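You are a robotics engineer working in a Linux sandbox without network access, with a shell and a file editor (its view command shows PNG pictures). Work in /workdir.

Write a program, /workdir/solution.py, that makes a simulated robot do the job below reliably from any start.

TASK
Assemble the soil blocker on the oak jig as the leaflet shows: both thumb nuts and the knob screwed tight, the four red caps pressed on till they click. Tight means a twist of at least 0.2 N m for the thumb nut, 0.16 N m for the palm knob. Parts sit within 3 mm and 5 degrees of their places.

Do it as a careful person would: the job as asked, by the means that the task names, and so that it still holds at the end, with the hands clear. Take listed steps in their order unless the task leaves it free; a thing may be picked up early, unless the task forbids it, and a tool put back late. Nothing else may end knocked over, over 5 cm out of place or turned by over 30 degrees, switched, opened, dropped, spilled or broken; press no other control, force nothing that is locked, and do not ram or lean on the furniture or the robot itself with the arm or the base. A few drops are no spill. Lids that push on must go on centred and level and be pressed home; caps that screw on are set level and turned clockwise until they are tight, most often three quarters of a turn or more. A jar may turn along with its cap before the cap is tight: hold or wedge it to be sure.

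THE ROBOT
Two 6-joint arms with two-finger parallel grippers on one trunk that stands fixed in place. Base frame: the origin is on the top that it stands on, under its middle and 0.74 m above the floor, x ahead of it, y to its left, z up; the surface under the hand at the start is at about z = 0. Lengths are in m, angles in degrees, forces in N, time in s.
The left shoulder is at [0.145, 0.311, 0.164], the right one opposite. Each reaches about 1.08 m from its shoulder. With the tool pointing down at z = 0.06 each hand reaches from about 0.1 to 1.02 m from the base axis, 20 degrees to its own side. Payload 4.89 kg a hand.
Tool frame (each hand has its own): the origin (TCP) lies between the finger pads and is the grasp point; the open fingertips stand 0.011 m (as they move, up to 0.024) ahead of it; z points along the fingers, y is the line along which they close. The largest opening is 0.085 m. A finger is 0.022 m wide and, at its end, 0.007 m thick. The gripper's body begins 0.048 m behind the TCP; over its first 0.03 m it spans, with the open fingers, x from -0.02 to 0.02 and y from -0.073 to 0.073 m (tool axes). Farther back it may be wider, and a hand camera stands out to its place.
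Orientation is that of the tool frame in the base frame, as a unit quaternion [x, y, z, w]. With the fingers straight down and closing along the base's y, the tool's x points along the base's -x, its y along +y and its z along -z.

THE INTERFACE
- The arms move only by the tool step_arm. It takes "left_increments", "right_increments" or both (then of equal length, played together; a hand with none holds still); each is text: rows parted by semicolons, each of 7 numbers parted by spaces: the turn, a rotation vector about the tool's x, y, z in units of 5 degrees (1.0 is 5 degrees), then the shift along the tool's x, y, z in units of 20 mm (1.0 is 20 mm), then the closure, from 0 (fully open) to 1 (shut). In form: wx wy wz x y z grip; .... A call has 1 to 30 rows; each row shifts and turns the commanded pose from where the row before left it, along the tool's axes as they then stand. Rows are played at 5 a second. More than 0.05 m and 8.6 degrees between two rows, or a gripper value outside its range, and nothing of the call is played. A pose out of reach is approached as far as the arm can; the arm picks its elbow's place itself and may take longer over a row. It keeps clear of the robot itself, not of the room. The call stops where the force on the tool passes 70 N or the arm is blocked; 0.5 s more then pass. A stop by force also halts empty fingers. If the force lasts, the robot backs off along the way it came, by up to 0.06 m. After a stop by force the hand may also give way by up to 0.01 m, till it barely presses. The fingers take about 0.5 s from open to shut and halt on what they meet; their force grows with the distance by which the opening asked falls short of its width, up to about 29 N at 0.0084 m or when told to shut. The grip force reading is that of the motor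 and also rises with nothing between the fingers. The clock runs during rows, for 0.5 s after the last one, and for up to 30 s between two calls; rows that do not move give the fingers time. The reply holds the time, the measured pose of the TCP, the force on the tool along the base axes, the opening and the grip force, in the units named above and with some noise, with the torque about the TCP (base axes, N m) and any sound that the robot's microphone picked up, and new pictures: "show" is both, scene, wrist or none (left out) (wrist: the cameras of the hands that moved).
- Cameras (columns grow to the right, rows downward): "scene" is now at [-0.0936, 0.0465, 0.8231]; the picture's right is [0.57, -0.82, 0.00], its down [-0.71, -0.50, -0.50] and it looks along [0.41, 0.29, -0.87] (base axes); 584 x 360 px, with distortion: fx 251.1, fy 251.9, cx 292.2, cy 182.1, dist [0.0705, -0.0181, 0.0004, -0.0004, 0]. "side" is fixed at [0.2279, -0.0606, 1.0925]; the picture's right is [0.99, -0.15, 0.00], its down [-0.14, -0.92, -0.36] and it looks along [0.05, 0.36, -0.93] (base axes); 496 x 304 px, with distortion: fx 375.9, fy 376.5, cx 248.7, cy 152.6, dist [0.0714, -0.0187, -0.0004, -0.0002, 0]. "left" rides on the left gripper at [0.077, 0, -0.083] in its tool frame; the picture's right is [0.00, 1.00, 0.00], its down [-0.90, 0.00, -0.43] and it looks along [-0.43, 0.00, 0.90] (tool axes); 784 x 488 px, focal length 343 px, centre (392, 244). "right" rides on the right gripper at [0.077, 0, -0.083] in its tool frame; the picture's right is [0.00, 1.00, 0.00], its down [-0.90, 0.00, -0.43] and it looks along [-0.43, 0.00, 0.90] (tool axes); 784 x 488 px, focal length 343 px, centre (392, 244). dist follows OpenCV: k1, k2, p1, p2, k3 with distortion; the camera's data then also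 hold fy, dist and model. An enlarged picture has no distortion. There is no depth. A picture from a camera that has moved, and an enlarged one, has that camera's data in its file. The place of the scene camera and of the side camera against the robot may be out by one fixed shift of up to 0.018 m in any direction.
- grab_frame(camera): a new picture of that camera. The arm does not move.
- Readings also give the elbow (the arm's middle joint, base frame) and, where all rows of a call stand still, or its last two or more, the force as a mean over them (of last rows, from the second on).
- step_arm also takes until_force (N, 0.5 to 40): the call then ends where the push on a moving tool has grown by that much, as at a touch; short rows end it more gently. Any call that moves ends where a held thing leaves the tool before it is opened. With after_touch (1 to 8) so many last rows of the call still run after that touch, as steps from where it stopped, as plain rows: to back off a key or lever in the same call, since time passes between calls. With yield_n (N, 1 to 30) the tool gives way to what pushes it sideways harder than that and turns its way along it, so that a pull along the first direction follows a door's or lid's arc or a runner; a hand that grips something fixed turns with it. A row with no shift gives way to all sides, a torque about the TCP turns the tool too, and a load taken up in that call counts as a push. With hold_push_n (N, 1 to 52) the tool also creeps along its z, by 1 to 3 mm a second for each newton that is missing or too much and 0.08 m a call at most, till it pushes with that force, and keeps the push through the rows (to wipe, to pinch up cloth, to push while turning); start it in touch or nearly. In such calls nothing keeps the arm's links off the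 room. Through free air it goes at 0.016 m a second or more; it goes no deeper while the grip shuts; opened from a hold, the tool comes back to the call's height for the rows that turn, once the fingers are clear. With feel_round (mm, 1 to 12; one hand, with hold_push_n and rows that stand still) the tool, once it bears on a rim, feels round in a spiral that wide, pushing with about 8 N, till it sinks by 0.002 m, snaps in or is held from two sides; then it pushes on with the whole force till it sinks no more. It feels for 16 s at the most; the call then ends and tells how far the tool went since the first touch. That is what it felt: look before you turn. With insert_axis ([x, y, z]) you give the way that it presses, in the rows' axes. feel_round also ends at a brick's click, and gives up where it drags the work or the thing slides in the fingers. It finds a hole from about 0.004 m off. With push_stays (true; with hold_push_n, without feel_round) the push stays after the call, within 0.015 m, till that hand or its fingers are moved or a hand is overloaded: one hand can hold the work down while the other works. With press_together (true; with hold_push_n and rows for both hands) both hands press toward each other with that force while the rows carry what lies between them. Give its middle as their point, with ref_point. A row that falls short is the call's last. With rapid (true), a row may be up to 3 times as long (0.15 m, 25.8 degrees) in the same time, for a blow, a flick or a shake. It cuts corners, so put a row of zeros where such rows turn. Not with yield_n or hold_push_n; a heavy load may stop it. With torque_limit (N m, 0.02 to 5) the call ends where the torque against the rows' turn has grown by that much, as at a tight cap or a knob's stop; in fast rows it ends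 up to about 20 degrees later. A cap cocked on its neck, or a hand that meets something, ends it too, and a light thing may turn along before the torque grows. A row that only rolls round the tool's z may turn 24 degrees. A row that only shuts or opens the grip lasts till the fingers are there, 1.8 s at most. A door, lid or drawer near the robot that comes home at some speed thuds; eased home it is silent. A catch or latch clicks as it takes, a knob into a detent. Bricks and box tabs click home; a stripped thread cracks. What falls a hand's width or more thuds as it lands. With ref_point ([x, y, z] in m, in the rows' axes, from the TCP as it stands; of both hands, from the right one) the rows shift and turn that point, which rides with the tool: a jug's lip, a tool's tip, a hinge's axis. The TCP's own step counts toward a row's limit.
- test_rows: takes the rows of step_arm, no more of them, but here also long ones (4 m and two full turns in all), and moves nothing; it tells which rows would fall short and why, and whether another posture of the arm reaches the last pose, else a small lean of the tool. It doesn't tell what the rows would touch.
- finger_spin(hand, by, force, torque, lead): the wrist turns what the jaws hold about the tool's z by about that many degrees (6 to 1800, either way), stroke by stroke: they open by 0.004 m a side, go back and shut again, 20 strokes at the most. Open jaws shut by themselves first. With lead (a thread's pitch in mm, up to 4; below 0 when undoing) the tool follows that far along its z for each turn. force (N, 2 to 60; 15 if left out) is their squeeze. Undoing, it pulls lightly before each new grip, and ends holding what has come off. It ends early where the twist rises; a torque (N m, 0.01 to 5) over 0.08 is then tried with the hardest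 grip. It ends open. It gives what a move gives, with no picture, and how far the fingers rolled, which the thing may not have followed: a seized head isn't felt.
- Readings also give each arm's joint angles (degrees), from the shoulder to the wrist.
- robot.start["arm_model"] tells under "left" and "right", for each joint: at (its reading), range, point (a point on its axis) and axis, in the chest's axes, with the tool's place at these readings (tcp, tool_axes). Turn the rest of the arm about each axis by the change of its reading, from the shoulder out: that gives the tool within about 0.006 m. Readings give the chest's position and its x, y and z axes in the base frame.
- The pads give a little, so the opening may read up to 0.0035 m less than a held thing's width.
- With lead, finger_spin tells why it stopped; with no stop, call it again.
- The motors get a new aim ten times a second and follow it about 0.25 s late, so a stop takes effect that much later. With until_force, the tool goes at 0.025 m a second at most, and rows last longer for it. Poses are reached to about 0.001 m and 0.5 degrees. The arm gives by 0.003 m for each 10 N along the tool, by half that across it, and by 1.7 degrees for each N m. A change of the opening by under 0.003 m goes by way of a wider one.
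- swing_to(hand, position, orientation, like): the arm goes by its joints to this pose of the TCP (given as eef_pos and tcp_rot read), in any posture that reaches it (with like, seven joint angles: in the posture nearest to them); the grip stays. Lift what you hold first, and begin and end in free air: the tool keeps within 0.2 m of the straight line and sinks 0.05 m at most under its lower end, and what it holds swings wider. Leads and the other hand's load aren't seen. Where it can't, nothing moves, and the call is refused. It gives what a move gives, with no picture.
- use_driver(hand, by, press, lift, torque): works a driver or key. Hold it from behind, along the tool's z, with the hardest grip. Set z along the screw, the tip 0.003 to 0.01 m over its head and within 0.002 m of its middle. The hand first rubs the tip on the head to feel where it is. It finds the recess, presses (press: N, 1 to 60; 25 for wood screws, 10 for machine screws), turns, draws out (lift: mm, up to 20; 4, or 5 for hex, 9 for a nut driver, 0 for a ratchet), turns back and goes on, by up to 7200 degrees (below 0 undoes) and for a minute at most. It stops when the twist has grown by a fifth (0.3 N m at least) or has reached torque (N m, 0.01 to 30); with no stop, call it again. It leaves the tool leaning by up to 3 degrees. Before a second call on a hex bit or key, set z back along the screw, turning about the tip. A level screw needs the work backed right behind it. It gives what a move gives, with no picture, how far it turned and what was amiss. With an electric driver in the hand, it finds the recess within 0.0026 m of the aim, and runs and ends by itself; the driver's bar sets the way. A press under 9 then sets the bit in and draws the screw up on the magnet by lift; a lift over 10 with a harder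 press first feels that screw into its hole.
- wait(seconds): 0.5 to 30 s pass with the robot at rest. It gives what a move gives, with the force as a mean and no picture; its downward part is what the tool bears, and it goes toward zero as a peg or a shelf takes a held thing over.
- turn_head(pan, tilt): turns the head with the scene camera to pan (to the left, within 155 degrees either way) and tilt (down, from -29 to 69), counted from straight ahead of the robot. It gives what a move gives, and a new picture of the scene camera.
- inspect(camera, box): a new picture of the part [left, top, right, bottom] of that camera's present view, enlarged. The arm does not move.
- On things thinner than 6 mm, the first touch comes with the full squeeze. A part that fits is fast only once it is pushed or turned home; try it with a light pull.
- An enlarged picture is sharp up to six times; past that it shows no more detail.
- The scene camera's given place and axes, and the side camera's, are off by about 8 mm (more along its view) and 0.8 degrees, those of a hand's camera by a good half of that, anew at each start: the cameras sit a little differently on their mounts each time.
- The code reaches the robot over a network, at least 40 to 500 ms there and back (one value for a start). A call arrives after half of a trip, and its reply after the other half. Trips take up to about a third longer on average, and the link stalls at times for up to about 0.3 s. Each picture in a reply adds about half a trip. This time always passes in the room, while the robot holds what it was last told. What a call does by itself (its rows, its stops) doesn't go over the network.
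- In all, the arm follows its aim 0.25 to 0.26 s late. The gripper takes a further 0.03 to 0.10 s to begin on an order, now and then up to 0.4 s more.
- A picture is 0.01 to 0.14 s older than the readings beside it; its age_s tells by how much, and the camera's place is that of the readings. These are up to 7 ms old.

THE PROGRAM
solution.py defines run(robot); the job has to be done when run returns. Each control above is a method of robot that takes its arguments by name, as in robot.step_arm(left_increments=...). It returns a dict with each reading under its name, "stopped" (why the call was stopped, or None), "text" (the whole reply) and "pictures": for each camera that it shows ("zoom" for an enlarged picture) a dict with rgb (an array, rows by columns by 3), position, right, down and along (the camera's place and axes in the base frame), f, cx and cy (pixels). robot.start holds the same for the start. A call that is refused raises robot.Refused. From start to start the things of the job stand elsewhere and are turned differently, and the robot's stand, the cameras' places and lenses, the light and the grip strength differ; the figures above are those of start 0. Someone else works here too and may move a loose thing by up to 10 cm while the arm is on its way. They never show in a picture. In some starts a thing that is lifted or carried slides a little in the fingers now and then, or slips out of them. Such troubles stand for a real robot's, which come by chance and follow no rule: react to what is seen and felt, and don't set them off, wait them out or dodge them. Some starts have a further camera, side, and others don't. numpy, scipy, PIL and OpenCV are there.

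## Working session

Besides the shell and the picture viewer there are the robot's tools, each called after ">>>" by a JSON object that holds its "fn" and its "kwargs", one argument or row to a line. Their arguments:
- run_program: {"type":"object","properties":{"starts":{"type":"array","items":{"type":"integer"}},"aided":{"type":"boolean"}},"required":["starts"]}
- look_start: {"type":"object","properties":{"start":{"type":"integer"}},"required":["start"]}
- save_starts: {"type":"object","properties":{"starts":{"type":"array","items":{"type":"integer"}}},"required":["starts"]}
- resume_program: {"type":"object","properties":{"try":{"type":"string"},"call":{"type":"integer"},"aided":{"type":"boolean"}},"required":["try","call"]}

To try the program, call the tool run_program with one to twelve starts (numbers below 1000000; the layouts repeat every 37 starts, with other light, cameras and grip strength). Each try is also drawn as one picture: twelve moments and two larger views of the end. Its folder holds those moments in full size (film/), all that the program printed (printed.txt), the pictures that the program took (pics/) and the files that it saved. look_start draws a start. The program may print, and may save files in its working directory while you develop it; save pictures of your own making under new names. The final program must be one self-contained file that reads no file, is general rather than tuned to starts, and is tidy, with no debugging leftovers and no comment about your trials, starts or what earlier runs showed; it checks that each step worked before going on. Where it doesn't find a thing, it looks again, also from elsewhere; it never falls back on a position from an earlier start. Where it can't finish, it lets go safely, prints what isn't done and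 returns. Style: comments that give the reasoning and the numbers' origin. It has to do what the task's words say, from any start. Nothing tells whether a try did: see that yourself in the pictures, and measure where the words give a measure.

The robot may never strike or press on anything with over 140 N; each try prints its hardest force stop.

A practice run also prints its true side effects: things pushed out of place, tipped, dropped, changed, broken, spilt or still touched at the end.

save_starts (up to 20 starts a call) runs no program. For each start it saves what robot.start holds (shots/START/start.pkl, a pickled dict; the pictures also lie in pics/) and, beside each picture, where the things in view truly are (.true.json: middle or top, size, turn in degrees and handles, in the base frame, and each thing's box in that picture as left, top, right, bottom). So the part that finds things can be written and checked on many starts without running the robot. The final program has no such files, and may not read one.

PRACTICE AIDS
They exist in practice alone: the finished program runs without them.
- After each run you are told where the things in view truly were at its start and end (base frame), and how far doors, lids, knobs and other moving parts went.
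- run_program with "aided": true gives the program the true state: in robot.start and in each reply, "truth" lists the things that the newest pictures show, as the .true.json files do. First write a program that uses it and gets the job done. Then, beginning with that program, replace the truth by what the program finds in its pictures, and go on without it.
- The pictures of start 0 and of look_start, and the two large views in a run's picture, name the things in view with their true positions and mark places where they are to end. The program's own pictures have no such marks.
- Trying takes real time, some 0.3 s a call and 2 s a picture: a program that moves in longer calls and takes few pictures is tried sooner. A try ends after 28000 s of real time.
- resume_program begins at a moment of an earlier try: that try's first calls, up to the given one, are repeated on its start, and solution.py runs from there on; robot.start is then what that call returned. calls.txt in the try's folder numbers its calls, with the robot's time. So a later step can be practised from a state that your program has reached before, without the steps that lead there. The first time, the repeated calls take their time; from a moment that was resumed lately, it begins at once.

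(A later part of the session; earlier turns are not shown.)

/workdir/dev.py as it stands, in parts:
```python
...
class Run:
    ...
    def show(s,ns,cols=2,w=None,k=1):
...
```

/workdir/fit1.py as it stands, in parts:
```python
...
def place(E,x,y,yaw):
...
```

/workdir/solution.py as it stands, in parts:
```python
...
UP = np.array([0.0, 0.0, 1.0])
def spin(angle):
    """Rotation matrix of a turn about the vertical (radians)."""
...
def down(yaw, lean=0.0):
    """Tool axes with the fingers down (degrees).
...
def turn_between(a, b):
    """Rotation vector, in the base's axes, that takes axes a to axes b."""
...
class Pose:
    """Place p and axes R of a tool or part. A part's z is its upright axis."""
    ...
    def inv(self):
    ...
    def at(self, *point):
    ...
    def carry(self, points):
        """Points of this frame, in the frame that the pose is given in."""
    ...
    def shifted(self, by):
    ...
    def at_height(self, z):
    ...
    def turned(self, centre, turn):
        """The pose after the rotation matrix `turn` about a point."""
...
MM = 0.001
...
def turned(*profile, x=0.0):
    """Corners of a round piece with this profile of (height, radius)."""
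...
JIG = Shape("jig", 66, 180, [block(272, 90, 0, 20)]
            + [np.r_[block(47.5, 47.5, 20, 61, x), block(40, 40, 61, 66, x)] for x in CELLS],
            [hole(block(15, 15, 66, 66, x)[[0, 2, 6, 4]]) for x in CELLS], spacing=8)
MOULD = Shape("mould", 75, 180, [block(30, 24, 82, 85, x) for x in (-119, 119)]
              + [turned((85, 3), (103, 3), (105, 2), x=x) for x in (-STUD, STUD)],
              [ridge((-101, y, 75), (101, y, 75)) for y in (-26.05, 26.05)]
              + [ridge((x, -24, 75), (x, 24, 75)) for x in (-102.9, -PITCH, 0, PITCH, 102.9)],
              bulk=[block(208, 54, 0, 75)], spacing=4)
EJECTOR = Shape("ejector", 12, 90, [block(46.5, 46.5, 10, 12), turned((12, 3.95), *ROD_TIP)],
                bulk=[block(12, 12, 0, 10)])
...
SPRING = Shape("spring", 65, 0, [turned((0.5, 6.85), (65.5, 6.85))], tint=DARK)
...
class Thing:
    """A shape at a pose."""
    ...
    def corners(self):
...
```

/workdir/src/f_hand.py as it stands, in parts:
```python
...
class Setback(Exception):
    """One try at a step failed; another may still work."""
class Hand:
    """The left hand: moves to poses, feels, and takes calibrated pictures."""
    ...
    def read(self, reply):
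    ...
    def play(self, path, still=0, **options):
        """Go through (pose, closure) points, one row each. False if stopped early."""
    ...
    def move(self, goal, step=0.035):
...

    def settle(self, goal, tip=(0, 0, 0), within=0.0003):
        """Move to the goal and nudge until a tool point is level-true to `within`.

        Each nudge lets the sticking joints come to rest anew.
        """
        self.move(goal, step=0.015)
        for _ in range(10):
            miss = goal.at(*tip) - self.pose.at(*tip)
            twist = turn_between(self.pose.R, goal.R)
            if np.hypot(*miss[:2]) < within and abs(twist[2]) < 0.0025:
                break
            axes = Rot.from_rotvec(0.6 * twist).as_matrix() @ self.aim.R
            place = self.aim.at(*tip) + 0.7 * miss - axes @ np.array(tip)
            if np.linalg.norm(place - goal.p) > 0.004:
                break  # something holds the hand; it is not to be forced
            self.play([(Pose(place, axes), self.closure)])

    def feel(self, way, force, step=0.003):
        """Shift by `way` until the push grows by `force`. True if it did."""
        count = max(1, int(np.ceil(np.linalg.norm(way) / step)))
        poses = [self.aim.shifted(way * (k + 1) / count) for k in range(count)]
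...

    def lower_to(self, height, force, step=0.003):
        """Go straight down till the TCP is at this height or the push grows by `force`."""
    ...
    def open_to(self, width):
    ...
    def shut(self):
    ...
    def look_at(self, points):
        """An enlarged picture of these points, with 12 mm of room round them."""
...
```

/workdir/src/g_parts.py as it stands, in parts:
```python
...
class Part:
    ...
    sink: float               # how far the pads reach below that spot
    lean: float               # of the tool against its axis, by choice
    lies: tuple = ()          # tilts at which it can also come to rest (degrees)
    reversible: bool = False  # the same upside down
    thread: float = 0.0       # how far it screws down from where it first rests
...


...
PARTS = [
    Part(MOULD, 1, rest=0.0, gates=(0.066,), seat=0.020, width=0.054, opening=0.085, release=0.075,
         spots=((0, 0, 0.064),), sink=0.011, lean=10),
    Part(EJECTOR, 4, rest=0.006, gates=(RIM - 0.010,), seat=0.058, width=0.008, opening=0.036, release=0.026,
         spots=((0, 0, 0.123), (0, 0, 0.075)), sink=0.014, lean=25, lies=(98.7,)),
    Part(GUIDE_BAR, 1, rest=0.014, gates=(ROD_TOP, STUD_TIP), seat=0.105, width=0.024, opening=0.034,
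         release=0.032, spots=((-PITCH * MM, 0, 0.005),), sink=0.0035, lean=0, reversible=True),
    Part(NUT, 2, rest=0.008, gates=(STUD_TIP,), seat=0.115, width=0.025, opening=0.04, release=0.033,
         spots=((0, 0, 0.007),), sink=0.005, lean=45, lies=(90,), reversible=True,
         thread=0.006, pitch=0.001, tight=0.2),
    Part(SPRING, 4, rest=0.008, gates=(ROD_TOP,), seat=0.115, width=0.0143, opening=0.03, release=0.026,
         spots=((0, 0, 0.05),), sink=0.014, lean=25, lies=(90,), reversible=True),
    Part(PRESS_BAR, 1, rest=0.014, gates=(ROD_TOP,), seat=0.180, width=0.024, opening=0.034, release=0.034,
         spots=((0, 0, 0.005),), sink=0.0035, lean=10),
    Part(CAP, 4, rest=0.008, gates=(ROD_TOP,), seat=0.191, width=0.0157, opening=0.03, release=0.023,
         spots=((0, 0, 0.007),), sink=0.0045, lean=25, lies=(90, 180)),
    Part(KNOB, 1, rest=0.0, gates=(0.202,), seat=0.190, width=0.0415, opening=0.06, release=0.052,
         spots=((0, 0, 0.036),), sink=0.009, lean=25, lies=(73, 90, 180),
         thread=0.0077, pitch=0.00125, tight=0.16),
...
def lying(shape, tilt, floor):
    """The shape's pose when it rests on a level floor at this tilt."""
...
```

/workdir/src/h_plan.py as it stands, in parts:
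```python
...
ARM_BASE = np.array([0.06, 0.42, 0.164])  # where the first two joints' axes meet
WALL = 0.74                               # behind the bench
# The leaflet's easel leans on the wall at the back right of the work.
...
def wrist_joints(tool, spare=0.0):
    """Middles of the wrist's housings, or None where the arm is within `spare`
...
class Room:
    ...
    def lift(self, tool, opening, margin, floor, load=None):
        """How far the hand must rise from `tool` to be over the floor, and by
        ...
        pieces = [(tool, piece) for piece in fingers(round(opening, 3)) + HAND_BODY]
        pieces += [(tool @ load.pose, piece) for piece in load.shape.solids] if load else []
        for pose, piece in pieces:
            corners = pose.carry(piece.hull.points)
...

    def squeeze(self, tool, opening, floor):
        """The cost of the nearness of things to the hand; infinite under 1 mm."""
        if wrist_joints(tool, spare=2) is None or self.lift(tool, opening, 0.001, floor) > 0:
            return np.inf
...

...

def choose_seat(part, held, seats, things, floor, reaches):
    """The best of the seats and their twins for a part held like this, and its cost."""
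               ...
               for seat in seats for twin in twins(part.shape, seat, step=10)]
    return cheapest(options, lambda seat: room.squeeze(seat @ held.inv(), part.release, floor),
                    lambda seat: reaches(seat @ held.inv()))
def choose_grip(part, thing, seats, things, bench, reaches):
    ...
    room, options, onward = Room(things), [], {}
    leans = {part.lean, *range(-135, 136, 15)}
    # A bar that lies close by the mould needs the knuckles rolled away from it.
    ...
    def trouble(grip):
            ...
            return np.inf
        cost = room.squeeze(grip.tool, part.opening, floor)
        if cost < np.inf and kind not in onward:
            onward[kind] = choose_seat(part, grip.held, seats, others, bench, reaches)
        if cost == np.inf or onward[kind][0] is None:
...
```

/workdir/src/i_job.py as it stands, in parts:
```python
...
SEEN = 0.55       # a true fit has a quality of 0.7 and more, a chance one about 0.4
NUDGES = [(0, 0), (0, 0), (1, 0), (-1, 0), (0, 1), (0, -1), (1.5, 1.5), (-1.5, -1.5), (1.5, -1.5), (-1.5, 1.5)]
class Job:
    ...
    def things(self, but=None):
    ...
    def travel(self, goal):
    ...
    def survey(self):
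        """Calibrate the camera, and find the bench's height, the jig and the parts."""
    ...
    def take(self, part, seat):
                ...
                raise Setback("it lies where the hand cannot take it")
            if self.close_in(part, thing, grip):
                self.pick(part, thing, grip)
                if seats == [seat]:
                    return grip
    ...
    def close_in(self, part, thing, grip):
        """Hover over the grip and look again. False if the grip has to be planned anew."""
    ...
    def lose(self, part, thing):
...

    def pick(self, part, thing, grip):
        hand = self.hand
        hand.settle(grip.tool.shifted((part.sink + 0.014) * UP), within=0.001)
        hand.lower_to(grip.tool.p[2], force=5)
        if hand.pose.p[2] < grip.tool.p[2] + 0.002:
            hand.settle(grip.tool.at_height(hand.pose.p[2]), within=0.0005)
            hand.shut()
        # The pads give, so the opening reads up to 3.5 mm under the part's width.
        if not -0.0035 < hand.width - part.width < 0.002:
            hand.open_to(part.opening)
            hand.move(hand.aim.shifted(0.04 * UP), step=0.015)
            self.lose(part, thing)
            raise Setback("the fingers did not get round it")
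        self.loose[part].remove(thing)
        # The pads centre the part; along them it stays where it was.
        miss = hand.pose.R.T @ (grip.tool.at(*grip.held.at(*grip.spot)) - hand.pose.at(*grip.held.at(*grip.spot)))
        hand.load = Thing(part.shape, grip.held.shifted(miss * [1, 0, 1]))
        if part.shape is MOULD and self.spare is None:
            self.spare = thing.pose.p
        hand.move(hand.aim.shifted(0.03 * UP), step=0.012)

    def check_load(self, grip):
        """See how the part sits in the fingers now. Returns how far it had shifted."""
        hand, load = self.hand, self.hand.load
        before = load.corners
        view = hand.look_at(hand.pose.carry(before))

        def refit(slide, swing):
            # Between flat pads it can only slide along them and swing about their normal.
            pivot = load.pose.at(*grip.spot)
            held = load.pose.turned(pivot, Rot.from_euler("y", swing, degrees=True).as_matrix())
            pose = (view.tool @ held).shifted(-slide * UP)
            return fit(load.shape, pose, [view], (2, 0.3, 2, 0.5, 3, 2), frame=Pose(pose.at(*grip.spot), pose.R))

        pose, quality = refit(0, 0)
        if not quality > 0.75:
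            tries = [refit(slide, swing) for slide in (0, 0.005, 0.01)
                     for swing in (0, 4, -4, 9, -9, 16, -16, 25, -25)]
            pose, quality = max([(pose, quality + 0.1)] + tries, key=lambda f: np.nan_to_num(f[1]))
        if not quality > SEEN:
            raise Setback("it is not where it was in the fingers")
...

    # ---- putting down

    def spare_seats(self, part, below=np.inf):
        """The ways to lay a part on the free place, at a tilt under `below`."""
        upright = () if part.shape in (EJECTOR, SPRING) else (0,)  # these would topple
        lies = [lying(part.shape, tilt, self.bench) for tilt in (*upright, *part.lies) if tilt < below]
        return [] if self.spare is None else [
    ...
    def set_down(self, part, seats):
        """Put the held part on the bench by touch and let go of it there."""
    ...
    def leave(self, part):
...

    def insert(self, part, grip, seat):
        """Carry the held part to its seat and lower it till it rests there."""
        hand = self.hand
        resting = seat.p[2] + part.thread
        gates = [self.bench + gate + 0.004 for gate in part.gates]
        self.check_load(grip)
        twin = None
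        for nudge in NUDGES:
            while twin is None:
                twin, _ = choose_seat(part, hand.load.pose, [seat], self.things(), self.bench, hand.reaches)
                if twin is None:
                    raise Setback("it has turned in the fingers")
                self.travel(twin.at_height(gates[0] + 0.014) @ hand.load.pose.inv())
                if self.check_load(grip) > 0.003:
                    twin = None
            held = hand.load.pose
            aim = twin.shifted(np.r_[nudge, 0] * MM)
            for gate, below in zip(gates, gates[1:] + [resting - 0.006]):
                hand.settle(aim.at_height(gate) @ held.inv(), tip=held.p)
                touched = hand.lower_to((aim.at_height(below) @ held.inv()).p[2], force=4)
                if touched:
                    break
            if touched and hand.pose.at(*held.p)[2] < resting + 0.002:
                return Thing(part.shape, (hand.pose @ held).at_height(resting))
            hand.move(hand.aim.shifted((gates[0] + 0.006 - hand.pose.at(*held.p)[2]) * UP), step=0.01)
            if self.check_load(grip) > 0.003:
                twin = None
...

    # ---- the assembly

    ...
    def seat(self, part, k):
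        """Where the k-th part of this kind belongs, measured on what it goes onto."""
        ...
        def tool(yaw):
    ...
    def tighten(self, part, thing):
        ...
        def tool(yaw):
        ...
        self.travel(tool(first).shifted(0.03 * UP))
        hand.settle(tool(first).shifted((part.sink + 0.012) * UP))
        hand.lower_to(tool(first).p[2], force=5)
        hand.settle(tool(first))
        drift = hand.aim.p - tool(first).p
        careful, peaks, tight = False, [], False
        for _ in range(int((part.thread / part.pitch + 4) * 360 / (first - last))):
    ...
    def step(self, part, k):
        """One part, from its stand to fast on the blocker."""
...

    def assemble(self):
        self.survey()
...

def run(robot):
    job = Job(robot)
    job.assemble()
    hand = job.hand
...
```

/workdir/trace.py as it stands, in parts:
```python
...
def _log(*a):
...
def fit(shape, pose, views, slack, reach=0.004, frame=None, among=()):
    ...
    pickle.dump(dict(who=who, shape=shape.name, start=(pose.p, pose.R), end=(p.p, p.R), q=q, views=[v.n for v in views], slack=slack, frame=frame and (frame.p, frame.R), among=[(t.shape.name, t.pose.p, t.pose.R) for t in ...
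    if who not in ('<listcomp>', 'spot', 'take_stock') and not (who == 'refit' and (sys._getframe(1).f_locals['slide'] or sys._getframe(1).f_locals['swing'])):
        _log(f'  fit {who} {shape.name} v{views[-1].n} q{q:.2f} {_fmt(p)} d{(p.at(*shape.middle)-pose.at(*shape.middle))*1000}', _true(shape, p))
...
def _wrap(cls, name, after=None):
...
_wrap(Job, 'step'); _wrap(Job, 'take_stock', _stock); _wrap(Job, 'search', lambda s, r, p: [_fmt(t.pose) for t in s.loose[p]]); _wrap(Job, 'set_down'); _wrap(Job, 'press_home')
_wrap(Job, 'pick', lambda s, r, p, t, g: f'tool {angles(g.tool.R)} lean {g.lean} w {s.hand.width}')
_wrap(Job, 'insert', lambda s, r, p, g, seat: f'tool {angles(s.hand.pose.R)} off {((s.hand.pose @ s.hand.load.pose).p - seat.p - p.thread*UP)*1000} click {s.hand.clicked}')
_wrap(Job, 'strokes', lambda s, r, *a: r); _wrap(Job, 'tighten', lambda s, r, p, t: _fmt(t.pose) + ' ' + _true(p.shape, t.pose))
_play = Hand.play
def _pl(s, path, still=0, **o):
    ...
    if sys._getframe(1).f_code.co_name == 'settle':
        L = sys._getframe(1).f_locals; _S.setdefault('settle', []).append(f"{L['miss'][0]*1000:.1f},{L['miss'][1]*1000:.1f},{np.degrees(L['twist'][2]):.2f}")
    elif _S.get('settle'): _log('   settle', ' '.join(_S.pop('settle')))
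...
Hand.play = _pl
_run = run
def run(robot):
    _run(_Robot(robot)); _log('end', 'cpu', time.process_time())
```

```bash
cd /workdir; cat > ed.py <<'E'
def sub(f,a,b,n=1):
    f='/workdir/'+f
    s=open(f).read(); assert s.count(a)>=1,(f,a)
    assert n==0 or s.count(a)==n,(f,a,s.count(a)); open(f,'w').write(s.replace(a,b))
def between(f,a,b,new):
    """replace from the start of a up to (not including) b"""
    f='/workdir/'+f
    s=open(f).read(); i=s.index(a); j=s.index(b,i+1) if b else len(s); open(f,'w').write(s[:i]+new+s[j:])
E
python - <<'E'
from ed import *
between('src/f_hand.py','    def settle(','    def feel(','''    def settle(self, goal, within, tip=(0, 0, 0), length=0.0):
        """Go to the goal till a tool point, and all within `length` of it, is
        no more than `within` beside its place.

        The joints stick by about half a millimetre, anew after each move, and
        keep that error on the way straight down. So the hand bobs until the
        error happens to be small, and takes only part of it for a lasting one.
        """
        self.move(goal, step=0.015)
        for _ in range(10):
            miss = goal.at(*tip) - self.pose.at(*tip)
            twist = turn_between(self.pose.R, goal.R)[2]
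            if np.hypot(*miss[:2]) + length * abs(twist) < within:
                break
            aim = self.aim.shifted(0.4 * miss * [1, 1, 0])
            if length * abs(twist) > within / 2:
                aim = aim.turned(aim.at(*tip), spin(0.4 * twist))
            if np.linalg.norm(aim.p - goal.p) > 0.004:
                break  # something holds the hand; it is not to be forced
            self.play([(aim.shifted(0.004 * UP), self.closure), (aim, self.closure)])

''')
# planning
sub('src/h_plan.py','def squeeze(self, tool, opening, floor):','def squeeze(self, tool, opening, floor, spare):')
sub('src/h_plan.py','if wrist_joints(tool, spare=2) is None or self.lift(tool, opening, 0.001, floor) > 0:','if wrist_joints(tool, spare) is None or self.lift(tool, opening, 0.001, floor) > 0:')
sub('src/h_plan.py','def choose_seat(part, held, seats, things, floor, reaches):','def choose_seat(part, held, seats, things, floor, reaches, spare=1):')
sub('src/h_plan.py','room.squeeze(seat @ held.inv(), part.release, floor),','room.squeeze(seat @ held.inv(), part.release, floor, spare),')
sub('src/h_plan.py','cost = room.squeeze(grip.tool, part.opening, floor)','cost = room.squeeze(grip.tool, part.opening, floor, spare=2)')
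sub('src/h_plan.py','onward[kind] = choose_seat(part, grip.held, seats, others, bench, reaches)','onward[kind] = choose_seat(part, grip.held, seats, others, bench, reaches, spare=4)')
sub('src/h_plan.py','''        pieces += [(tool @ load.pose, piece) for piece in load.shape.solids] if load else []
''','''        if load:
            pieces += [((tool @ load.pose).shifted(-SAG * UP), piece) for piece in load.shape.solids]
''')
sub('src/h_plan.py','''WALL = 0.74 ''','''SAG = 0.02                                # room under a load, for it to slide in the fingers
WALL = 0.74 ''')
sub('src/h_plan.py','leans = {part.lean, *range(-135, 136, 15)}','leans = {part.lean, part.lean + 10, *range(-135, 136, 15)}')
# parts: play
sub('src/g_parts.py','''    lean: float               # of the tool against its axis, by choice
''','''    lean: float               # of the tool against its axis, by choice
    play: float               # how true the hand is set for it: half of what its seat allows
''')
sub('src/g_parts.py','sink=0.011, lean=10)','sink=0.011, lean=10, play=0.001)')
sub('src/g_parts.py','sink=0.014, lean=25, lies=(98.7,))','sink=0.014, lean=25, play=0.0007, lies=(98.7,))')
sub('src/g_parts.py','sink=0.0035, lean=0, reversible=True)','sink=0.0035, lean=0, play=0.0009, reversible=True)')
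sub('src/g_parts.py','sink=0.005, lean=45, lies','sink=0.005, lean=45, play=0.0004, lies')
sub('src/g_parts.py','sink=0.014, lean=25, lies=(90,)','sink=0.014, lean=25, play=0.0006, lies=(90,)')
sub('src/g_parts.py','sink=0.0035, lean=10)','sink=0.0035, lean=10, play=0.0008)')
sub('src/g_parts.py','sink=0.0045, lean=25, lies','sink=0.0045, lean=25, play=0.0004, lies')
sub('src/g_parts.py','sink=0.009, lean=25, lies','sink=0.009, lean=25, play=0.0004, lies')

J='src/i_job.py'
sub(J,'''            if self.close_in(part, thing, grip):
                self.pick(part, thing, grip)
                if seats''','''            if self.close_in(part, thing, grip) and self.pick(part, thing, grip):
                if seats''')
between(J,'    def pick(','    # ---- putting down','''    def pick(self, part, thing, grip):
        """Grip and lift the thing. False if it slid and was put back."""
        hand = self.hand
        hand.settle(grip.tool.shifted((part.sink + 0.014) * UP), within=0.0008)
        hand.lower_to(grip.tool.p[2], force=5)
        if hand.pose.p[2] < grip.tool.p[2] + 0.002:
            hand.shut()
        # The pads give, so the opening reads up to 3.5 mm under the part's width.
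        if not -0.0035 < hand.width - part.width < 0.002:
            hand.open_to(part.opening)
            hand.move(hand.aim.shifted(0.04 * UP), step=0.015)
            self.lose(part, thing)
            raise Setback("the fingers did not get round it")
        self.loose[part].remove(thing)
        # The pads centre the part; along them it stays where it was.
        spot = grip.held.at(*grip.spot)
        miss = hand.pose.R.T @ (grip.tool.at(*spot) - hand.pose.at(*spot))
        hand.load = Thing(part.shape, grip.held.shifted(miss * [1, 0, 1]))
        if part.shape is MOULD and self.spare is None:
            self.spare = thing.pose.p
        hand.move(hand.aim.shifted(0.03 * UP), step=0.012)
        if self.still_held(grip):
            return True
        hand.lower_to(grip.tool.p[2], force=3)
        self.leave(part)
        self.loose[part].insert(0, thing)
        return False

    def still_held(self, grip):
        """See how the part sits in the fingers now. False if it has to be gripped anew."""
        hand, load = self.hand, self.hand.load
        view = hand.look_at(hand.pose.carry(load.corners))

        def refit(slide, swing):
            # Between flat pads it can slide along them, swing about their normal and spin.
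            turn = Rot.from_euler("y", swing, degrees=True).as_matrix()
            pose = (view.tool @ load.pose.turned(load.pose.at(*grip.spot), turn)).shifted(-slide * UP)
            return fit(load.shape, pose, [view], (2, 0.3, 3, 0.5, 3, 3), frame=Pose(pose.at(*grip.spot), pose.R))

        pose, quality = refit(0, 0)
        if not quality > 0.88:
            deepest = grip.spot[2] - (load.shape.corners[:, 2].max() + 0.014)
            tries = [refit(slide, swing) for slide in np.arange(0, -deepest, 0.007)
                     for swing in (0, 7, -7, 15, -15)]
            pose, quality = max([(pose, quality + 0.1)] + tries, key=lambda f: np.nan_to_num(f[1]))
        if not quality > SEEN:
            return False
        load.pose = view.tool.inv() @ pose
        return (np.linalg.norm(load.pose.at(*grip.spot) - grip.held.at(*grip.spot)) < 0.005
                and np.degrees(np.linalg.norm(turn_between(load.pose.R, grip.held.R))) < 6)

''')
between(J,'    def insert(','    # ---- the assembly','''    def insert(self, part, grip, seat):
        """Carry the held part to its seat and lower it till it rests there."""
        hand = self.hand
        resting = seat.p[2] + part.thread
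        gates = [self.bench + gate + 0.004 for gate in part.gates]
        length = part.shape.size / 2 if part.shape.period == 180 else 0.0
        twin, _ = choose_seat(part, hand.load.pose, [seat], self.things(), self.bench, hand.reaches)
        if twin is None:
            raise Setback("the hand cannot bring it to its seat")
        self.travel(twin.at_height(gates[0] + SAG) @ hand.load.pose.inv())
        for nudge in NUDGES:
            if not self.still_held(grip):
                raise Setback("it has slid in the fingers")
            held = hand.load.pose
            aim = twin.shifted(np.r_[nudge, 0] * MM)
            for gate, below in zip(gates, gates[1:] + [resting - 0.006]):
                hand.settle(aim.at_height(gate) @ held.inv(), part.play, held.p, length)
                touched = hand.lower_to((aim.at_height(below) @ held.inv()).p[2], force=4)
                if touched:
                    break
            if touched and hand.pose.at(*held.p)[2] < resting + 0.002:
                return Thing(part.shape, (hand.pose @ held).at_height(resting))
            hand.move(hand.aim.shifted((gates[0] + 0.006 - hand.pose.at(*held.p)[2]) * UP), step=0.01)
        raise Setback("it does not go onto its seat")

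''')
sub(J,'hand.settle(tool(first).shifted((part.sink + 0.012) * UP))','hand.settle(tool(first).shifted((part.sink + 0.012) * UP), part.play)')
sub(J,'''        hand.settle(tool(first))
        drift = hand.aim.p - tool(first).p
''','')
sub(J,'upright = () if part.shape in (EJECTOR, SPRING) else (0,)  # these would topple\n        lies = [lying(part.shape, tilt, self.bench) for tilt in (*upright, *part.lies) if tilt < below]','lies = [lying(part.shape, tilt, self.bench) for tilt in (0, *part.lies) if tilt < below]')
between(J,'    def assemble(',None,'''    def recover(self, part):
        """Put down what the hand still holds after a setback."""
        try:
            if self.hand.load:
                self.set_down(part, self.spare_seats(part))
        except Dropped:
            self.last_seen = self.hand.pose.p

    def assemble(self):
        self.survey()
        for part in PARTS:
            for k in range(self.done[part], part.count):
                for tries_left in reversed(range(8)):
                    try:
                        self.step(part, k)
                        break
                    except Dropped:
                        self.last_seen = self.hand.pose.p
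                        print(f"{part.shape.name} {k + 1}: it slipped from the fingers")
                    except Setback as setback:
                        print(f"{part.shape.name} {k + 1}: {setback}")
                        self.recover(part)
                    if not tries_left:
                        raise Setback("too many tries have failed")
                self.done[part] += 1


def run(robot):
    job = Job(robot)
    try:
        job.assemble()
    except (Setback, robot.Refused) as reason:
        print(f"stopped: {reason}")
    hand = job.hand
    hand.move(hand.aim.at_height(max(hand.aim.p[2], 0.34)))
    for part in PARTS:
        if job.done[part] < part.count:
            print(f"not done: {part.count - job.done[part]} x {part.shape.name}")
''')
# tracing: state for resuming
sub('trace.py','''_run = run
''','''def _state(s):
    h = s.hand; T = lambda D: [[(t.pose.p, t.pose.R) for t in D[p]] for p in PARTS]
    return dict(bench=s.bench, jig=(s.jig.pose.p, s.jig.pose.R), loose=T(s.loose), fitted=T(s.fitted), done=[s.done[p] for p in PARTS], spare=s.spare, last_seen=s.last_seen,
                mount=h.mount, bias=h.bias, aim=(h.aim.p, h.aim.R), closure=h.closure, calls=_S['calls'], width=h.width, pose=(h.pose.p, h.pose.R))
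_SF = open('states.pkl', 'wb'); _step = Job.step
def _st(s, part, k):
    pickle.dump(_state(s), _SF); _SF.flush()
    if globals().get('STOP') == (part.shape.name, k): raise Setback.__base__('stop here')
    return _step(s, part, k)
Job.step = _st
def _restore(s):
    import base64
    d = pickle.loads(base64.b64decode(RESUME)); h = s.hand
    s.bench, s.jig, s.spare, s.last_seen = d['bench'], Thing(JIG, Pose(*d['jig'])), d['spare'], d['last_seen']
    for i, p in enumerate(PARTS):
        s.loose[p] = [Thing(p.shape, Pose(*q)) for q in d['loose'][i]]; s.fitted[p] = [Thing(p.shape, Pose(*q)) for q in d['fitted'][i]]; s.done[p] = d['done'][i]
    h.mount, h.bias, h.aim, h.closure, h.width, h.pose = d['mount'], d['bias'], Pose(*d['aim']), d['closure'], d['width'], Pose(*d['pose']); _S['calls'] = d['calls']
_hinit = Hand.__init__
def _hi(s, robot):
    if 'left_eef_pos' in robot.start: return _hinit(s, robot)
    s.robot, s.load, s.clicked, s.stopped = robot, None, False, None
Hand.__init__ = _hi
_run = run
''')
sub('trace.py','''def run(robot):
''','''def run(robot):
    if globals().get('RESUME'): Job.survey = _restore
''')
sub('trace.py',"""L['miss'][1]*1000:.1f},{np.degrees(L['twist'][2]):.2f}")""","""L['miss'][1]*1000:.1f},{np.degrees(L['twist']):.2f}")""")
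sub('trace.py',"_wrap(Job, 'pick', lambda s, r, p, t, g: f'tool","_wrap(Job, 'pick', lambda s, r, p, t, g: f'{r} tool")
sub('trace.py',"and not (who == 'refit' and (sys._getframe(1).f_locals['slide'] or sys._getframe(1).f_locals['swing'])):","and not (who == 'refit' and sys._getframe(2).f_code.co_name != 'still_held' or who == 'refit' and 'quality' in sys._getframe(2).f_locals):")
sub('trace.py',"_play = Hand.play","""_sh = Job.still_held
def _shw(s, grip):
    r = _sh(s, grip); L = s.hand.load.pose
    _log('  held', r, 'slid', (L.at(*grip.spot) - grip.held.at(*grip.spot)) @ grip.held.R * 1000, 'turn', np.degrees(turn_between(grip.held.R, L.R) @ grip.held.R)); return r
Job.still_held = _shw
_play = Hand.play""")
E
cat > res.py <<'E'
"""res.py RUN CALL [extra files]: build solution.py to resume at that call"""
import sys,pickle,base64,glob,subprocess
d=glob.glob(f'/workdir/runs/{sys.argv[1]}*')[0]; S=[]
with open(d+'/states.pkl','rb') as f:
    while True:
        try: S.append(pickle.load(f))
        except EOFError: break
print(d,[s['calls'] for s in S])
s=[s for s in S if s['calls']==int(sys.argv[2])][0]
open('/workdir/resume_state.py','w').write(f"RESUME = {base64.b64encode(pickle.dumps(s))!r}\n")
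subprocess.run(['/workdir/mk.sh','/workdir/trace.py','/workdir/resume_state.py',*sys.argv[3:]])
E
grep -n "squeeze\|choose_seat" t15.py; time python t15.py 0 | cut -c1-200; ./mk.sh trace.py
```

```text
25:                    things.remove(th); st,c=choose_seat(part,g.held,[seat],things,0,lambda *a:True); T=st@g.held.inv()
28:                    row.append(f"{a[0]},{a[1]},{a[2]}/{Room(things+[th]).squeeze(g.tool,part.opening,part.rest)}>{angles(T.R)[0]:.0f}/{Room(things).squeeze(T,part.release,0)}"+('' if r else '!'))Traceback (most recent call last):
  File "/workdir/t15.py", line 28, in <module>
    row.append(f"{a[0]},{a[1]},{a[2]}/{Room(things+[th]).squeeze(g.tool,part.opening,part.rest)}>{angles(T.R)[0]:.0f}/{Room(things).squeeze(T,part.release,0)}"+('' if r else '!'))
                                       ~~~~~~~~~~~~~~~~~~~~~~~~~^^^^^^^^^^^^^^^^^^^^^^^^^^^^^^^
TypeError: Room.squeeze() missing 1 required positional argument: 'spare'

real	0m2.106s
user	0m1.973s
sys	0m0.172s
```

```bash
cd /workdir; sed -i 's/part.opening,part.rest)}/part.opening,part.rest,2)}/; s/squeeze(T,part.release,0)}/squeeze(T,part.release,0,1)}/' t15.py; time python t15.py 0 | cut -c1-200
```

```text
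0 24s mou -89,0,10/0>-90/0 | eje -10,0,30/0>-0/0 80,0,25/0>-0/0 -10,0,25/0>-0/0 80,0,25/0>-0/0 | gui 95,6,0/4>90/4 | thu 0,0,45/0>-0/4 | spr 0,0,30/0>10/0 0,0,25/0>-0/4 0,0,25/0>-0/4 0,0,25/0>-20/0 | 
real	0m24.743s
user	0m25.320s
sys	0m0.611s
```

>>> {"fn": "run_program", "kwargs": {
  "starts": [0,2],
  "aided": true
}}

```text
start 0: the program ran to its end; ended at 902 s after 399 calls; force stops 0; side effects: none; picture: runs/033_start0/film.png
truly, at the start (base frame, m): four-cell mould middle [0.494, 0.533, 0.053], turned -89.0 degrees; guide bar middle [0.354, 0.464, 0.019], turned -85.0 degrees; press bar middle [0.414, 0.468, 0.025], turned -85.0 degrees; ejector middle [0.529, 0.319, 0.077], turned -100.0 degrees; spring middle [0.328, 0.198, 0.041], turned 81.0 degrees; ejector middle [0.608, 0.305, 0.077], turned -100.0 degrees; spring middle [0.318, 0.135, 0.041], turned 81.0 degrees; ejector middle [0.515, 0.24, 0.077], turned -100.0 degrees; spring middle [0.384, 0.189, 0.041], turned 81.0 degrees; ejector middle [0.594, 0.226, 0.077], turned -100.0 degrees; spring middle [0.374, 0.126, 0.041], turned 81.0 degrees; push cap middle [0.215, 0.216, 0.016], turned 81.0 degrees; push cap middle [0.205, 0.152, 0.016], turned 81.0 degrees; push cap middle [0.271, 0.207, 0.016], turned 81.0 degrees; push cap middle [0.261, 0.143, 0.016], turned 81.0 degrees; thumb nut middle [0.159, 0.224, 0.015], turned 81.0 degrees
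truly, at the end (base frame, m): four-cell mould middle [0.262, 0.471, 0.073], turned -90.0 degrees; guide bar middle [0.321, 0.464, 0.015], turned -90.0 degrees; press bar middle [0.415, 0.468, 0.025], turned -86.0 degrees; ejector middle [0.262, 0.497, 0.129], turned -90.0 degrees; spring middle [0.328, 0.198, 0.041], turned 81.0 degrees; ejector middle [0.262, 0.393, 0.129], turned -180.0 degrees; spring middle [0.318, 0.135, 0.041], turned 81.0 degrees; ejector middle [0.263, 0.547, 0.129], turned -90.0 degrees; spring middle [0.384, 0.189, 0.041], turned 81.0 degrees; ejector middle [0.263, 0.445, 0.129], turned 179.0 degrees; spring middle [0.374, 0.126, 0.041], turned 81.0 degrees; push cap middle [0.215, 0.216, 0.016], turned 81.0 degrees; push cap middle [0.205, 0.152, 0.016], turned 81.0 degrees; push cap middle [0.271, 0.207, 0.016], turned 81.0 degrees; push cap middle [0.261, 0.143, 0.016], turned 81.0 degrees; thumb nut middle [0.159, 0.224, 0.015], turned 81.0 degrees
ejector 2: it has slid in the fingers
guide bar 1: the fingers did not get round it
guide bar 1: the fingers did not get round it
guide bar 1: the fingers did not get round it
guide bar 1: it was not found
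guide bar 1: it lies where the hand cannot take it
guide bar 1: it lies where the hand cannot take it
guide bar 1: it lies where the hand cannot take it
guide bar 1: it lies where the hand cannot take it
stopped: too many tries have failed
not done: 1 x guide bar
not done: 2 x thumb nut
not done: 4 x spring
not done: 1 x press bar
not done: 4 x cap
not done: 1 x knob

start 2: the program ran to its end; ended at 384 s after 190 calls; force stops 0; side effects: none; picture: runs/033_start2/film.png
truly, at the start (base frame, m): four-cell mould middle [0.515, 0.513, 0.053], turned -95.0 degrees; guide bar middle [0.37, 0.515, 0.019], turned -96.0 degrees; press bar middle [0.43, 0.508, 0.025], turned -96.0 degrees; ejector middle [0.492, 0.311, 0.077], turned -90.0 degrees; spring middle [0.334, 0.176, 0.041], turned 71.0 degrees; ejector middle [0.572, 0.31, 0.077], turned -90.0 degrees; spring middle [0.313, 0.116, 0.041], turned 71.0 degrees; ejector middle [0.491, 0.231, 0.077], turned -90.0 degrees; spring middle [0.387, 0.157, 0.041], turned 71.0 degrees; ejector middle [0.571, 0.23, 0.077], turned -90.0 degrees; spring middle [0.367, 0.097, 0.041], turned 71.0 degrees; push cap middle [0.226, 0.213, 0.016], turned 71.0 degrees; push cap middle [0.205, 0.153, 0.016], turned 71.0 degrees; push cap middle [0.28, 0.195, 0.016], turned 71.0 degrees; push cap middle [0.259, 0.134, 0.016], turned 71.0 degrees; thumb nut middle [0.172, 0.232, 0.015], turned 71.0 degrees
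truly, at the end (base frame, m): four-cell mould middle [0.262, 0.47, 0.073], turned -90.0 degrees; guide bar middle [0.263, 0.471, 0.11], turned -90.0 degrees; press bar middle [0.43, 0.508, 0.025], turned -96.0 degrees; ejector middle [0.263, 0.496, 0.129], turned -90.0 degrees; spring middle [0.334, 0.176, 0.041], turned 71.0 degrees; ejector middle [0.263, 0.444, 0.129], turned -90.0 degrees; spring middle [0.313, 0.116, 0.041], turned 71.0 degrees; ejector middle [0.263, 0.547, 0.129], turned -90.0 degrees; spring middle [0.387, 0.157, 0.041], turned 71.0 degrees; ejector middle [0.263, 0.393, 0.129], turned -90.0 degrees; spring middle [0.367, 0.097, 0.041], turned 71.0 degrees; push cap middle [0.226, 0.213, 0.016], turned 71.0 degrees; push cap middle [0.205, 0.153, 0.016], turned 71.0 degrees; push cap middle [0.28, 0.195, 0.016], turned 71.0 degrees; push cap middle [0.259, 0.134, 0.016], turned 71.0 degrees; thumb nut middle [0.172, 0.232, 0.015], turned 71.0 degrees
thumb nut 1: there is no room to turn it
thumb nut 1: there is no room to turn it
thumb nut 1: there is no room to turn it
thumb nut 1: there is no room to turn it
thumb nut 1: there is no room to turn it
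thumb nut 1: there is no room to turn it
thumb nut 1: there is no room to turn it
thumb nut 1: there is no room to turn it
stopped: too many tries have failed
not done: 2 x thumb nut
not done: 4 x spring
not done: 1 x press bar
not done: 4 x cap
not done: 1 x knob
```

```bash
cd /workdir; cat > lg.sh <<'E'
#!/bin/bash
# lg.sh RUN FROMCALL TOCALL
awk -v a=${2:-0} -v b=${3:-99999} '{match($0,/c[0-9]+\]/); c=substr($0,RSTART+1,RLENGTH-2)+0; if(c>=a&&c<=b) print}' /workdir/runs/$1*/log.txt | sed -E 's/ stopped in row ([0-9]+) \(left hand\): the (force|torque).*/ \2@\1/; s/ +/ /g' | cut -c1-${W:-170}
E
chmod +x lg.sh; ./lg.sh 033_start0 41 260
```

```text
[ 105 c41] fit measure mould v12 q0.82 [262.4 470.3 20.6] y-90.0 t0.0 d[ 0.5 0.1 -0.3] true [262. 471. 73.] foot 20 y-90.0 t0
[ 105 c41] step ejector 0
[ 105 c42] fit measure mould v13 q0.82 [262.4 470.3 20.6] y-90.0 t0.0 d[ 0. 0. -0.3] true [262. 471. 73.] foot 20 y-90.0 t0
[ 114 c47] fit close_in ejector v14 q0.96 [515.4 239.4 6.8] y80.2 t0.1 d[0.1 0.2 0.5] true [515. 240. 77.] foot 6 y-100.0 t0
[ 114 c47] pick ejector
[ 122 c52] fit refit ejector v15 q0.94 [517. 240.5 34.1] y-9.7 t0.5 d[-0. 0.1 -0.9] true [517. 240. 105.] foot 34 y-100.0 t0
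[ 122 c52] held True slid [ 0.5 -0.1 -0.9] turn [0.2 0.3 0.1]
[ 122 c52] -> True tool [-9.8 -0. 29.9] lean 30 w 0.008
[ 122 c52] insert ejector
[ 129 c55] fit refit ejector v16 q0.95 [264. 546.8 112.5] y-0.2 t0.0 d[-0.3 -0.1 1.7] true [264. 548. 182.] foot 111 y-90.0 t0
[ 129 c55] held True slid [ 0.1 -0.2 0.8] turn [0.2 0.2 0.2]
[ 136 c58] step: [265.8 547.9 194.6] [0.3, 0.9, 0.7] 0.008 force@12
[ 136 c58] settle -0.6,-0.6,0.07
[ 136 c58] -> tool [-0.3 -0.2 29.8] off [ 0. -0.2 0.9] click False
[ 143 c63] fit measure rod v17 q0.76 [262.9 547.4 59. ] y-0.1 t0.0 d[0.5 0.4 0. ] true [263. 547. 129.] foot 58 y-90.0 t0
[ 143 c63] step ejector 1
[ 143 c64] fit measure mould v18 q0.87 [262.3 470.4 20.5] y-90.0 t0.0 d[-0. 0.1 -0.4] true [262. 471. 73.] foot 20 y-90.0 t0
[ 151 c69] fit close_in ejector v19 q0.96 [528.9 318.3 6.9] y80.2 t0.1 d[-0.1 0.2 0.5] true [529. 319. 77.] foot 6 y-100.0 t0
[ 151 c69] pick ejector
[ 158 c73] settle -0.7,-0.5,-0.13 0.6,-0.7,-0.13
[ 162 c76] fit refit ejector v20 q0.92 [528.9 318.9 37. ] y-9.7 t0.4 d[ 0.2 0.1 -0.2] true [529. 319. 107.] foot 36 y-100.0 t0
[ 162 c76] held True slid [ 0.1 -0.1 -0.5] turn [ 0.2 0.5 -0.1]
[ 162 c76] -> True tool [-9.8 0. 24.9] lean 25 w 0.0078
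[ 162 c76] insert ejector
[ 168 c79] fit refit ejector v21 q0.88 [261.3 496. 113. ] y-0.4 t0.0 d[-0.7 -0.4 4.1] true [262. 497. 179.] foot 108 y-90.0 t0
[ 168 c79] held True slid [-0.8 -0.3 3.7] turn [-0. 0.3 -0.4]
[ 173 c81] step: [265.3 497.6 194.9] [-0.7, 0.2, 0.5] 0.0078 force@11
[ 176 c83] fit refit ejector v22 q0.89 [262.6 495.9 96. ] y-0.0 t0.0 d[-0.1 0.1 -0. ] true [263. 497. 162.] foot 91 y-90.0 t0
[ 176 c83] held True slid [-1. -0.3 3.6] turn [ 0.1 0.1 -0.4]
[ 181 c85] step: [265.8 496.7 194.8] [0.8, -0.9, 0.5] 0.0078 force@12
[ 183 c87] fit refit ejector v23 q0.89 [262.6 495.9 95.9] y0.0 t0.0 d[-0.1 -0. 0.4] true [263. 497. 162.] foot 91 y-90.0 t0
[ 183 c87] held True slid [-1.2 -0.3 4. ] turn [ 0. 0.1 -0.4]
[ 188 c89] step: [267.4 496.7 194.9] [0.3, 0.5, 0.0] 0.0078 force@11
[ 190 c91] fit refit ejector v24 q0.86 [262.3 494.9 101.5] y0.1 t0.0 d[-1.3 -0.2 5. ] true [264. 496. 163.] foot 91 y-90.0 t1
[ 190 c91] held False slid [-2.5 -0.3 9. ] turn [-0.1 0. -0.4]
[ 190 c91] ! insert Setback('it has slid in the fingers')
[ 190 c91] ! step Setback('it has slid in the fingers')
[ 190 c91] set_down ejector
[ 201 c94] step: [498.6 533.7 137. ] [0.4, 0.0, -0.1] 0.0078 force@17
[ 204 c96] step ejector 1
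[ 210 c99] fit measure mould v25 q0.86 [262.1 470.3 20.6] y-90.0 t0.0 d[-0.3 -0.1 -0.3] true [262. 471. 73.] foot 20 y-90.0 t0
[ 210 c99] search ejector
[ 233 c111] take_stock 
[ 233 c111] -> bench 0.9 jig [262.6 469.7 0.9] y90.0 t0.0 mould:0 ejector:3 guide bar:1 thumb nut:2 spring:4 press bar:1 cap:4 knob:1
[ 253 c120] fit examine ejector v32 q0.91 [494.4 533.1 -0.5] y-0.0 t0.2 d[ 0.1 0.2 -0.9] true [494. 534. 71.] foot 0 y-90.0 t0
[ 253 c120] -> ['[494.4 533.1 -0.5] y-0.0 t0.2', '[594.1 225.4 6.2] y80.2 t0.0', '[607.8 304.4 6.4] y80.3 t0.0']
[ 260 c125] fit close_in ejector v33 q0.97 [494.4 533.1 0. ] y0.1 t0.1 d[-0. -0.3 0.5] true [494. 534. 71.] foot 0 y-90.0 t0
[ 260 c125] pick ejector
[ 268 c130] fit refit ejector v34 q0.96 [493.9 533.4 28.9] y0.1 t0.3 d[ 0.4 -0. -0.4] true [494. 534. 100.] foot 29 y-90.0 t0
[ 268 c130] held True slid [ 0.2 -0.1 -0.1] turn [0. 0.4 0.1]
[ 268 c130] -> True tool [ 0.1 -0. 24.9] lean 25 w 0.008
[ 268 c130] insert ejector
[ 274 c133] fit refit ejector v35 q0.91 [260.7 495.5 110.7] y-0.2 t0.0 d[-0.4 -0.1 1.3] true [261. 496. 181.] foot 110 y-90.0 t0
[ 274 c133] held True slid [-0.2 -0.1 1.2] turn [ 0. 0.4 -0.1]
[ 279 c135] step: [264.7 496.9 193.5] [0.5, 0.1, 0.7] 0.008 force@12
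[ 279 c135] -> tool [ 0. -0.1 24.8] off [-0.5 -0. 0. ] click False
[ 286 c140] fit measure rod v36 q0.82 [261.5 496.2 59. ] y-0.1 t0.0 d[-0.1 0.2 0. ] true [262. 497. 129.] foot 58 y-90.0 t0
[ 286 c140] step ejector 2
[ 286 c141] fit measure mould v37 q0.86 [262.1 470.2 20.6] y-90.1 t0.0 d[ 0.1 -0.1 -0.4] true [262. 471. 73.] foot 20 y-90.0 t0
[ 295 c147] fit close_in ejector v38 q0.97 [593.8 225.8 6.5] y80.3 t0.2 d[-0.3 0.5 0.3] true [594. 226. 77.] foot 6 y-100.0 t0
[ 295 c147] pick ejector
[ 302 c150] settle 0.2,0.8,0.22
[ 305 c153] fit refit ejector v39 q0.89 [593.6 226.3 37.6] y80.0 t0.0 d[-0.2 -0.4 0.7] true [594. 227. 108.] foot 37 y-100.0 t0
[ 305 c153] held True slid [-0.5 -0. 0.7] turn [ 0.2 0.2 -0.4]
[ 305 c153] -> True tool [80.3 -0.1 25.2] lean 25 w 0.0081
[ 305 c153] insert ejector
[ 314 c157] fit refit ejector v40 q0.90 [260.6 443.6 110.2] y0.2 t0.2 d[-0.3 -0.1 0.4] true [261. 444. 180.] foot 109 y180.0 t0
[ 314 c157] held True slid [-0.6 -0.1 1.1] turn [ 0.1 0.3 -0.2]
[ 319 c159] step: [265.8 445.2 194.3] [-0.1, 0.3, 1.0] 0.0081 force@13
[ 319 c159] -> tool [-0.1 -0.1 24.6] off [ 0.8 -0.1 0.7] click False
[ 326 c164] fit measure rod v41 q0.74 [263.1 444. 59. ] y-0.3 t0.0 d[ 0.2 -0.5 0. ] true [263. 445. 129.] foot 58 y179.0 t0
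[ 326 c164] step ejector 3
[ 326 c165] fit measure mould v42 q0.86 [262.4 470.2 20.6] y-90.0 t0.0 d[ 0.2 0. -0.3] true [262. 471. 73.] foot 20 y-90.0 t0
[ 335 c171] fit close_in ejector v43 q0.97 [607.9 304.2 6.6] y80.2 t0.1 d[ 0.1 -0. 0.2] true [608. 305. 77.] foot 6 y-100.0 t0
[ 335 c171] pick ejector
[ 343 c176] fit refit ejector v44 q0.90 [608.2 304. 36.9] y80.1 t0.1 d[-0.2 -0.2 0.5] true [608. 304. 107.] foot 36 y-100.0 t0
[ 343 c176] held True slid [-0.1 -0. -0.1] turn [ 0.2 0.3 -0.1]
[ 343 c176] -> True tool [80.2 -0.1 25.1] lean 25 w 0.008
[ 343 c176] insert ejector
[ 350 c179] fit refit ejector v45 q0.92 [263.4 392.8 108.7] y0.1 t0.3 d[ 0. -0.1 -1. ] true [264. 394. 180.] foot 109 y-180.0 t0
[ 350 c179] held True slid [ 0.3 -0.1 -1.1] turn [ 0.2 0.7 -0.1]
[ 356 c181] step: [264.2 393.7 194.9] [0.1, -0.1, 0.0] 0.008 force@13
[ 356 c181] -> tool [ 0.2 -0.1 24.3] off [-0.4 -0.2 -0.9] click False
[ 363 c186] fit measure rod v46 q0.79 [262.1 393.3 59. ] y0.1 t0.0 d[0.2 0.1 0. ] true [262. 393. 129.] foot 58 y-180.0 t0
[ 363 c186] step guide bar 0
[ 363 c187] fit measure mould v47 q0.86 [262.3 470.2 20.5] y-90.0 t0.0 d[-0.1 -0. -0.5] true [262. 471. 73.] foot 20 y-90.0 t0
[ 373 c193] fit close_in guide bar v48 q0.99 [354.1 462.8 15.5] y94.7 t0.1 d[-0.1 0.1 0.5] true [354. 464. 19.] foot 14 y-85.0 t0
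[ 373 c193] pick guide bar
[ 383 c198] ! pick Setback('the fingers did not get round it')
[ 383 c198] ! step Setback('the fingers did not get round it')
[ 383 c198] step guide bar 0
[ 390 c201] fit measure mould v49 q0.90 [262.3 470.3 20.5] y-90.0 t0.0 d[ 0. 0.1 -0.4] true [262. 471. 73.] foot 20 y-90.0 t0
[ 390 c201] search guide bar
[ 412 c213] take_stock 
[ 412 c213] -> bench 0.9 jig [262.6 469.7 0.9] y90.0 t0.0 mould:0 ejector:0 guide bar:1 thumb nut:2 spring:4 press bar:1 cap:4 knob:1
[ 437 c222] fit examine guide bar v56 q0.86 [340. 462.7 15.3] y90.1 t2.3 d[-0.3 0.1 -0.2] true [341. 463. 19.] foot 14 y-90.0 t0
[ 437 c222] -> ['[340. 462.7 15.3] y90.1 t2.3']
[ 444 c229] fit close_in guide bar v57 q0.99 [340.3 462.3 15.6] y90.1 t2.3 d[ 0.3 -0.3 0.3] true [341. 463. 19.] foot 14 y-90.0 t0
[ 444 c229] pick guide bar
[ 454 c234] ! pick Setback('the fingers did not get round it')
[ 454 c234] ! step Setback('the fingers did not get round it')
[ 454 c234] step guide bar 0
[ 461 c237] fit measure mould v58 q0.85 [261.9 470.3 20.5] y-90.0 t0.0 d[-0.4 0. -0.5] true [262. 471. 73.] foot 20 y-90.0 t0
[ 461 c237] search guide bar
[ 481 c249] take_stock 
[ 481 c249] -> bench 0.9 jig [262.6 469.7 0.9] y90.0 t0.0 mould:0 ejector:0 guide bar:1 thumb nut:1 spring:4 press bar:1 cap:3 knob:1
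[ 509 c258] fit examine guide bar v65 q0.99 [334.9 462.9 15.6] y83.8 t1.5 d[-0. 0.2 0.3] true [335. 464. 19.] foot 14 y-96.0 t0
[ 509 c258] -> ['[334.9 462.9 15.6] y83.8 t1.5']
```

```bash
cd /workdir; ./lg.sh 033_start2 120 170
```

```text
[ 240 c121] fit refit ejector v31 q0.94 [260.1 393.8 109.5] y-0.0 t0.4 d[ 0.1 -0. -0.8] true [261. 393. 180.] foot 109 y-90.0 t0
[ 240 c121] held True slid [ 1.3 -0. 0. ] turn [-0.1 0.8 -0.2]
[ 246 c123] step: [262.6 393.3 193.9] [-1.0, -0.1, -0.5] 0.008 force@13
[ 246 c123] -> tool [ 0.1 -0.1 14. ] off [ 0.8 -0.3 -0. ] click False
[ 253 c128] fit measure rod v32 q0.77 [263. 393.4 58.7] y-0.0 t0.0 d[0.2 0.1 0. ] true [263. 393. 129.] foot 58 y-90.0 t0
[ 253 c128] step guide bar 0
[ 253 c129] fit measure mould v33 q0.86 [261.9 470.7 20.3] y-90.0 t0.0 d[-0.1 0.2 -0.4] true [263. 470. 73.] foot 20 y-90.0 t0
[ 263 c134] fit close_in guide bar v34 q0.98 [369.4 515. 15.6] y83.9 t0.1 d[-0.3 -0.2 0.4] true [370. 515. 19.] foot 14 y-96.0 t0
[ 263 c134] pick guide bar
[ 271 c139] fit refit guide bar v35 q0.99 [369.7 514.1 45. ] y83.9 t0.0 d[-0. -0.2 -0.7] true [370. 514. 49.] foot 44 y-96.0 t0
[ 271 c139] held True slid [-0.3 0. -1.6] turn [-0.1 -0. -0. ]
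[ 271 c139] -> True tool [83.9 -0. 0.1] lean 0 w 0.0242
[ 271 c139] insert guide bar
[ 276 c142] fit refit guide bar v36 q0.93 [261.2 471.4 223.4] y90.1 t0.0 d[-0. -0. 0.] true [262. 471. 227.] foot 222 y-90.0 t0
[ 276 c142] held True slid [-0.3 0.1 -1.6] turn [-0.1 0. -0. ]
[ 288 c147] settle 0.7,-0.6,-0.16 0.5,-0.4,-0.16 -0.8,0.2,-0.16
[ 292 c149] step: [263. 419.7 133.2] [-0.5, 1.1, 0.1] 0.0242 force@10
[ 292 c149] -> tool [90.2 0.1 -0.1] off [0.3 0.4 0.6] click False
[ 302 c154] fit measure guide bar v37 q0.99 [262. 471.3 105.8] y90.1 t0.0 d[-0.2 0.3 0.2] true [263. 471. 110.] foot 105 y-90.0 t0
[ 302 c154] step thumb nut 0
[ 302 c155] fit measure mould v38 q0.91 [261.7 470.6 20.5] y-90.0 t0.0 d[-0.3 -0.1 -0.2] true [263. 470. 73.] foot 20 y-90.0 t0
[ 312 c160] fit close_in thumb nut v39 q0.96 [150.2 172. 8.7] y0.3 t0.0 d[-0.6 -0.3 0.3] true [172. 232. 15.] foot 8 y71.0 t0
[ 312 c160] pick thumb nut
[ 320 c165] fit refit thumb nut v40 q0.90 [149.5 171.8 39.9] y0.1 t0.1 d[-0.7 0. 0.5] true [172. 232. 15.] foot 8 y71.0 t0
[ 320 c165] held True slid [-0.8 0. 1. ] turn [-0. -0.2 -0. ]
[ 320 c165] -> True tool [ 0.1 -0. 45. ] lean 45 w 0.024
[ 320 c165] insert thumb nut
[ 328 c168] fit refit thumb nut v41 q0.94 [261. 590.3 149. ] y-0.4 t0.5 d[ 0.2 0. -0.5] true [172. 232. 15.] foot 8 y71.0 t0
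[ 328 c168] held True slid [-0.7 0. 0.5] turn [ 0. -0.7 -0.2]
```

```bash
cd /workdir; python -c "
from dev import *
R=Run('033_start0'); R.show([48,57,56,65],2)"; ls runs/033_start0/film; sed -n 193,200p runs/033_start0/calls.txt
```

```text
00_0s.png
01_33s.png
02_88s.png
03_130s.png
04_168s.png
05_216s.png
06_268s.png
07_335s.png
08_421s.png
09_557s.png
10_720s.png
11_902s.png
193 373.5 s inspect
194 376.4 s step_arm
195 378.3 s step_arm
196 379.7 s step_arm
197 381.3 s step_arm
198 383.3 s step_arm
199 383.6 s test_rows
200 390.1 s step_arm
```

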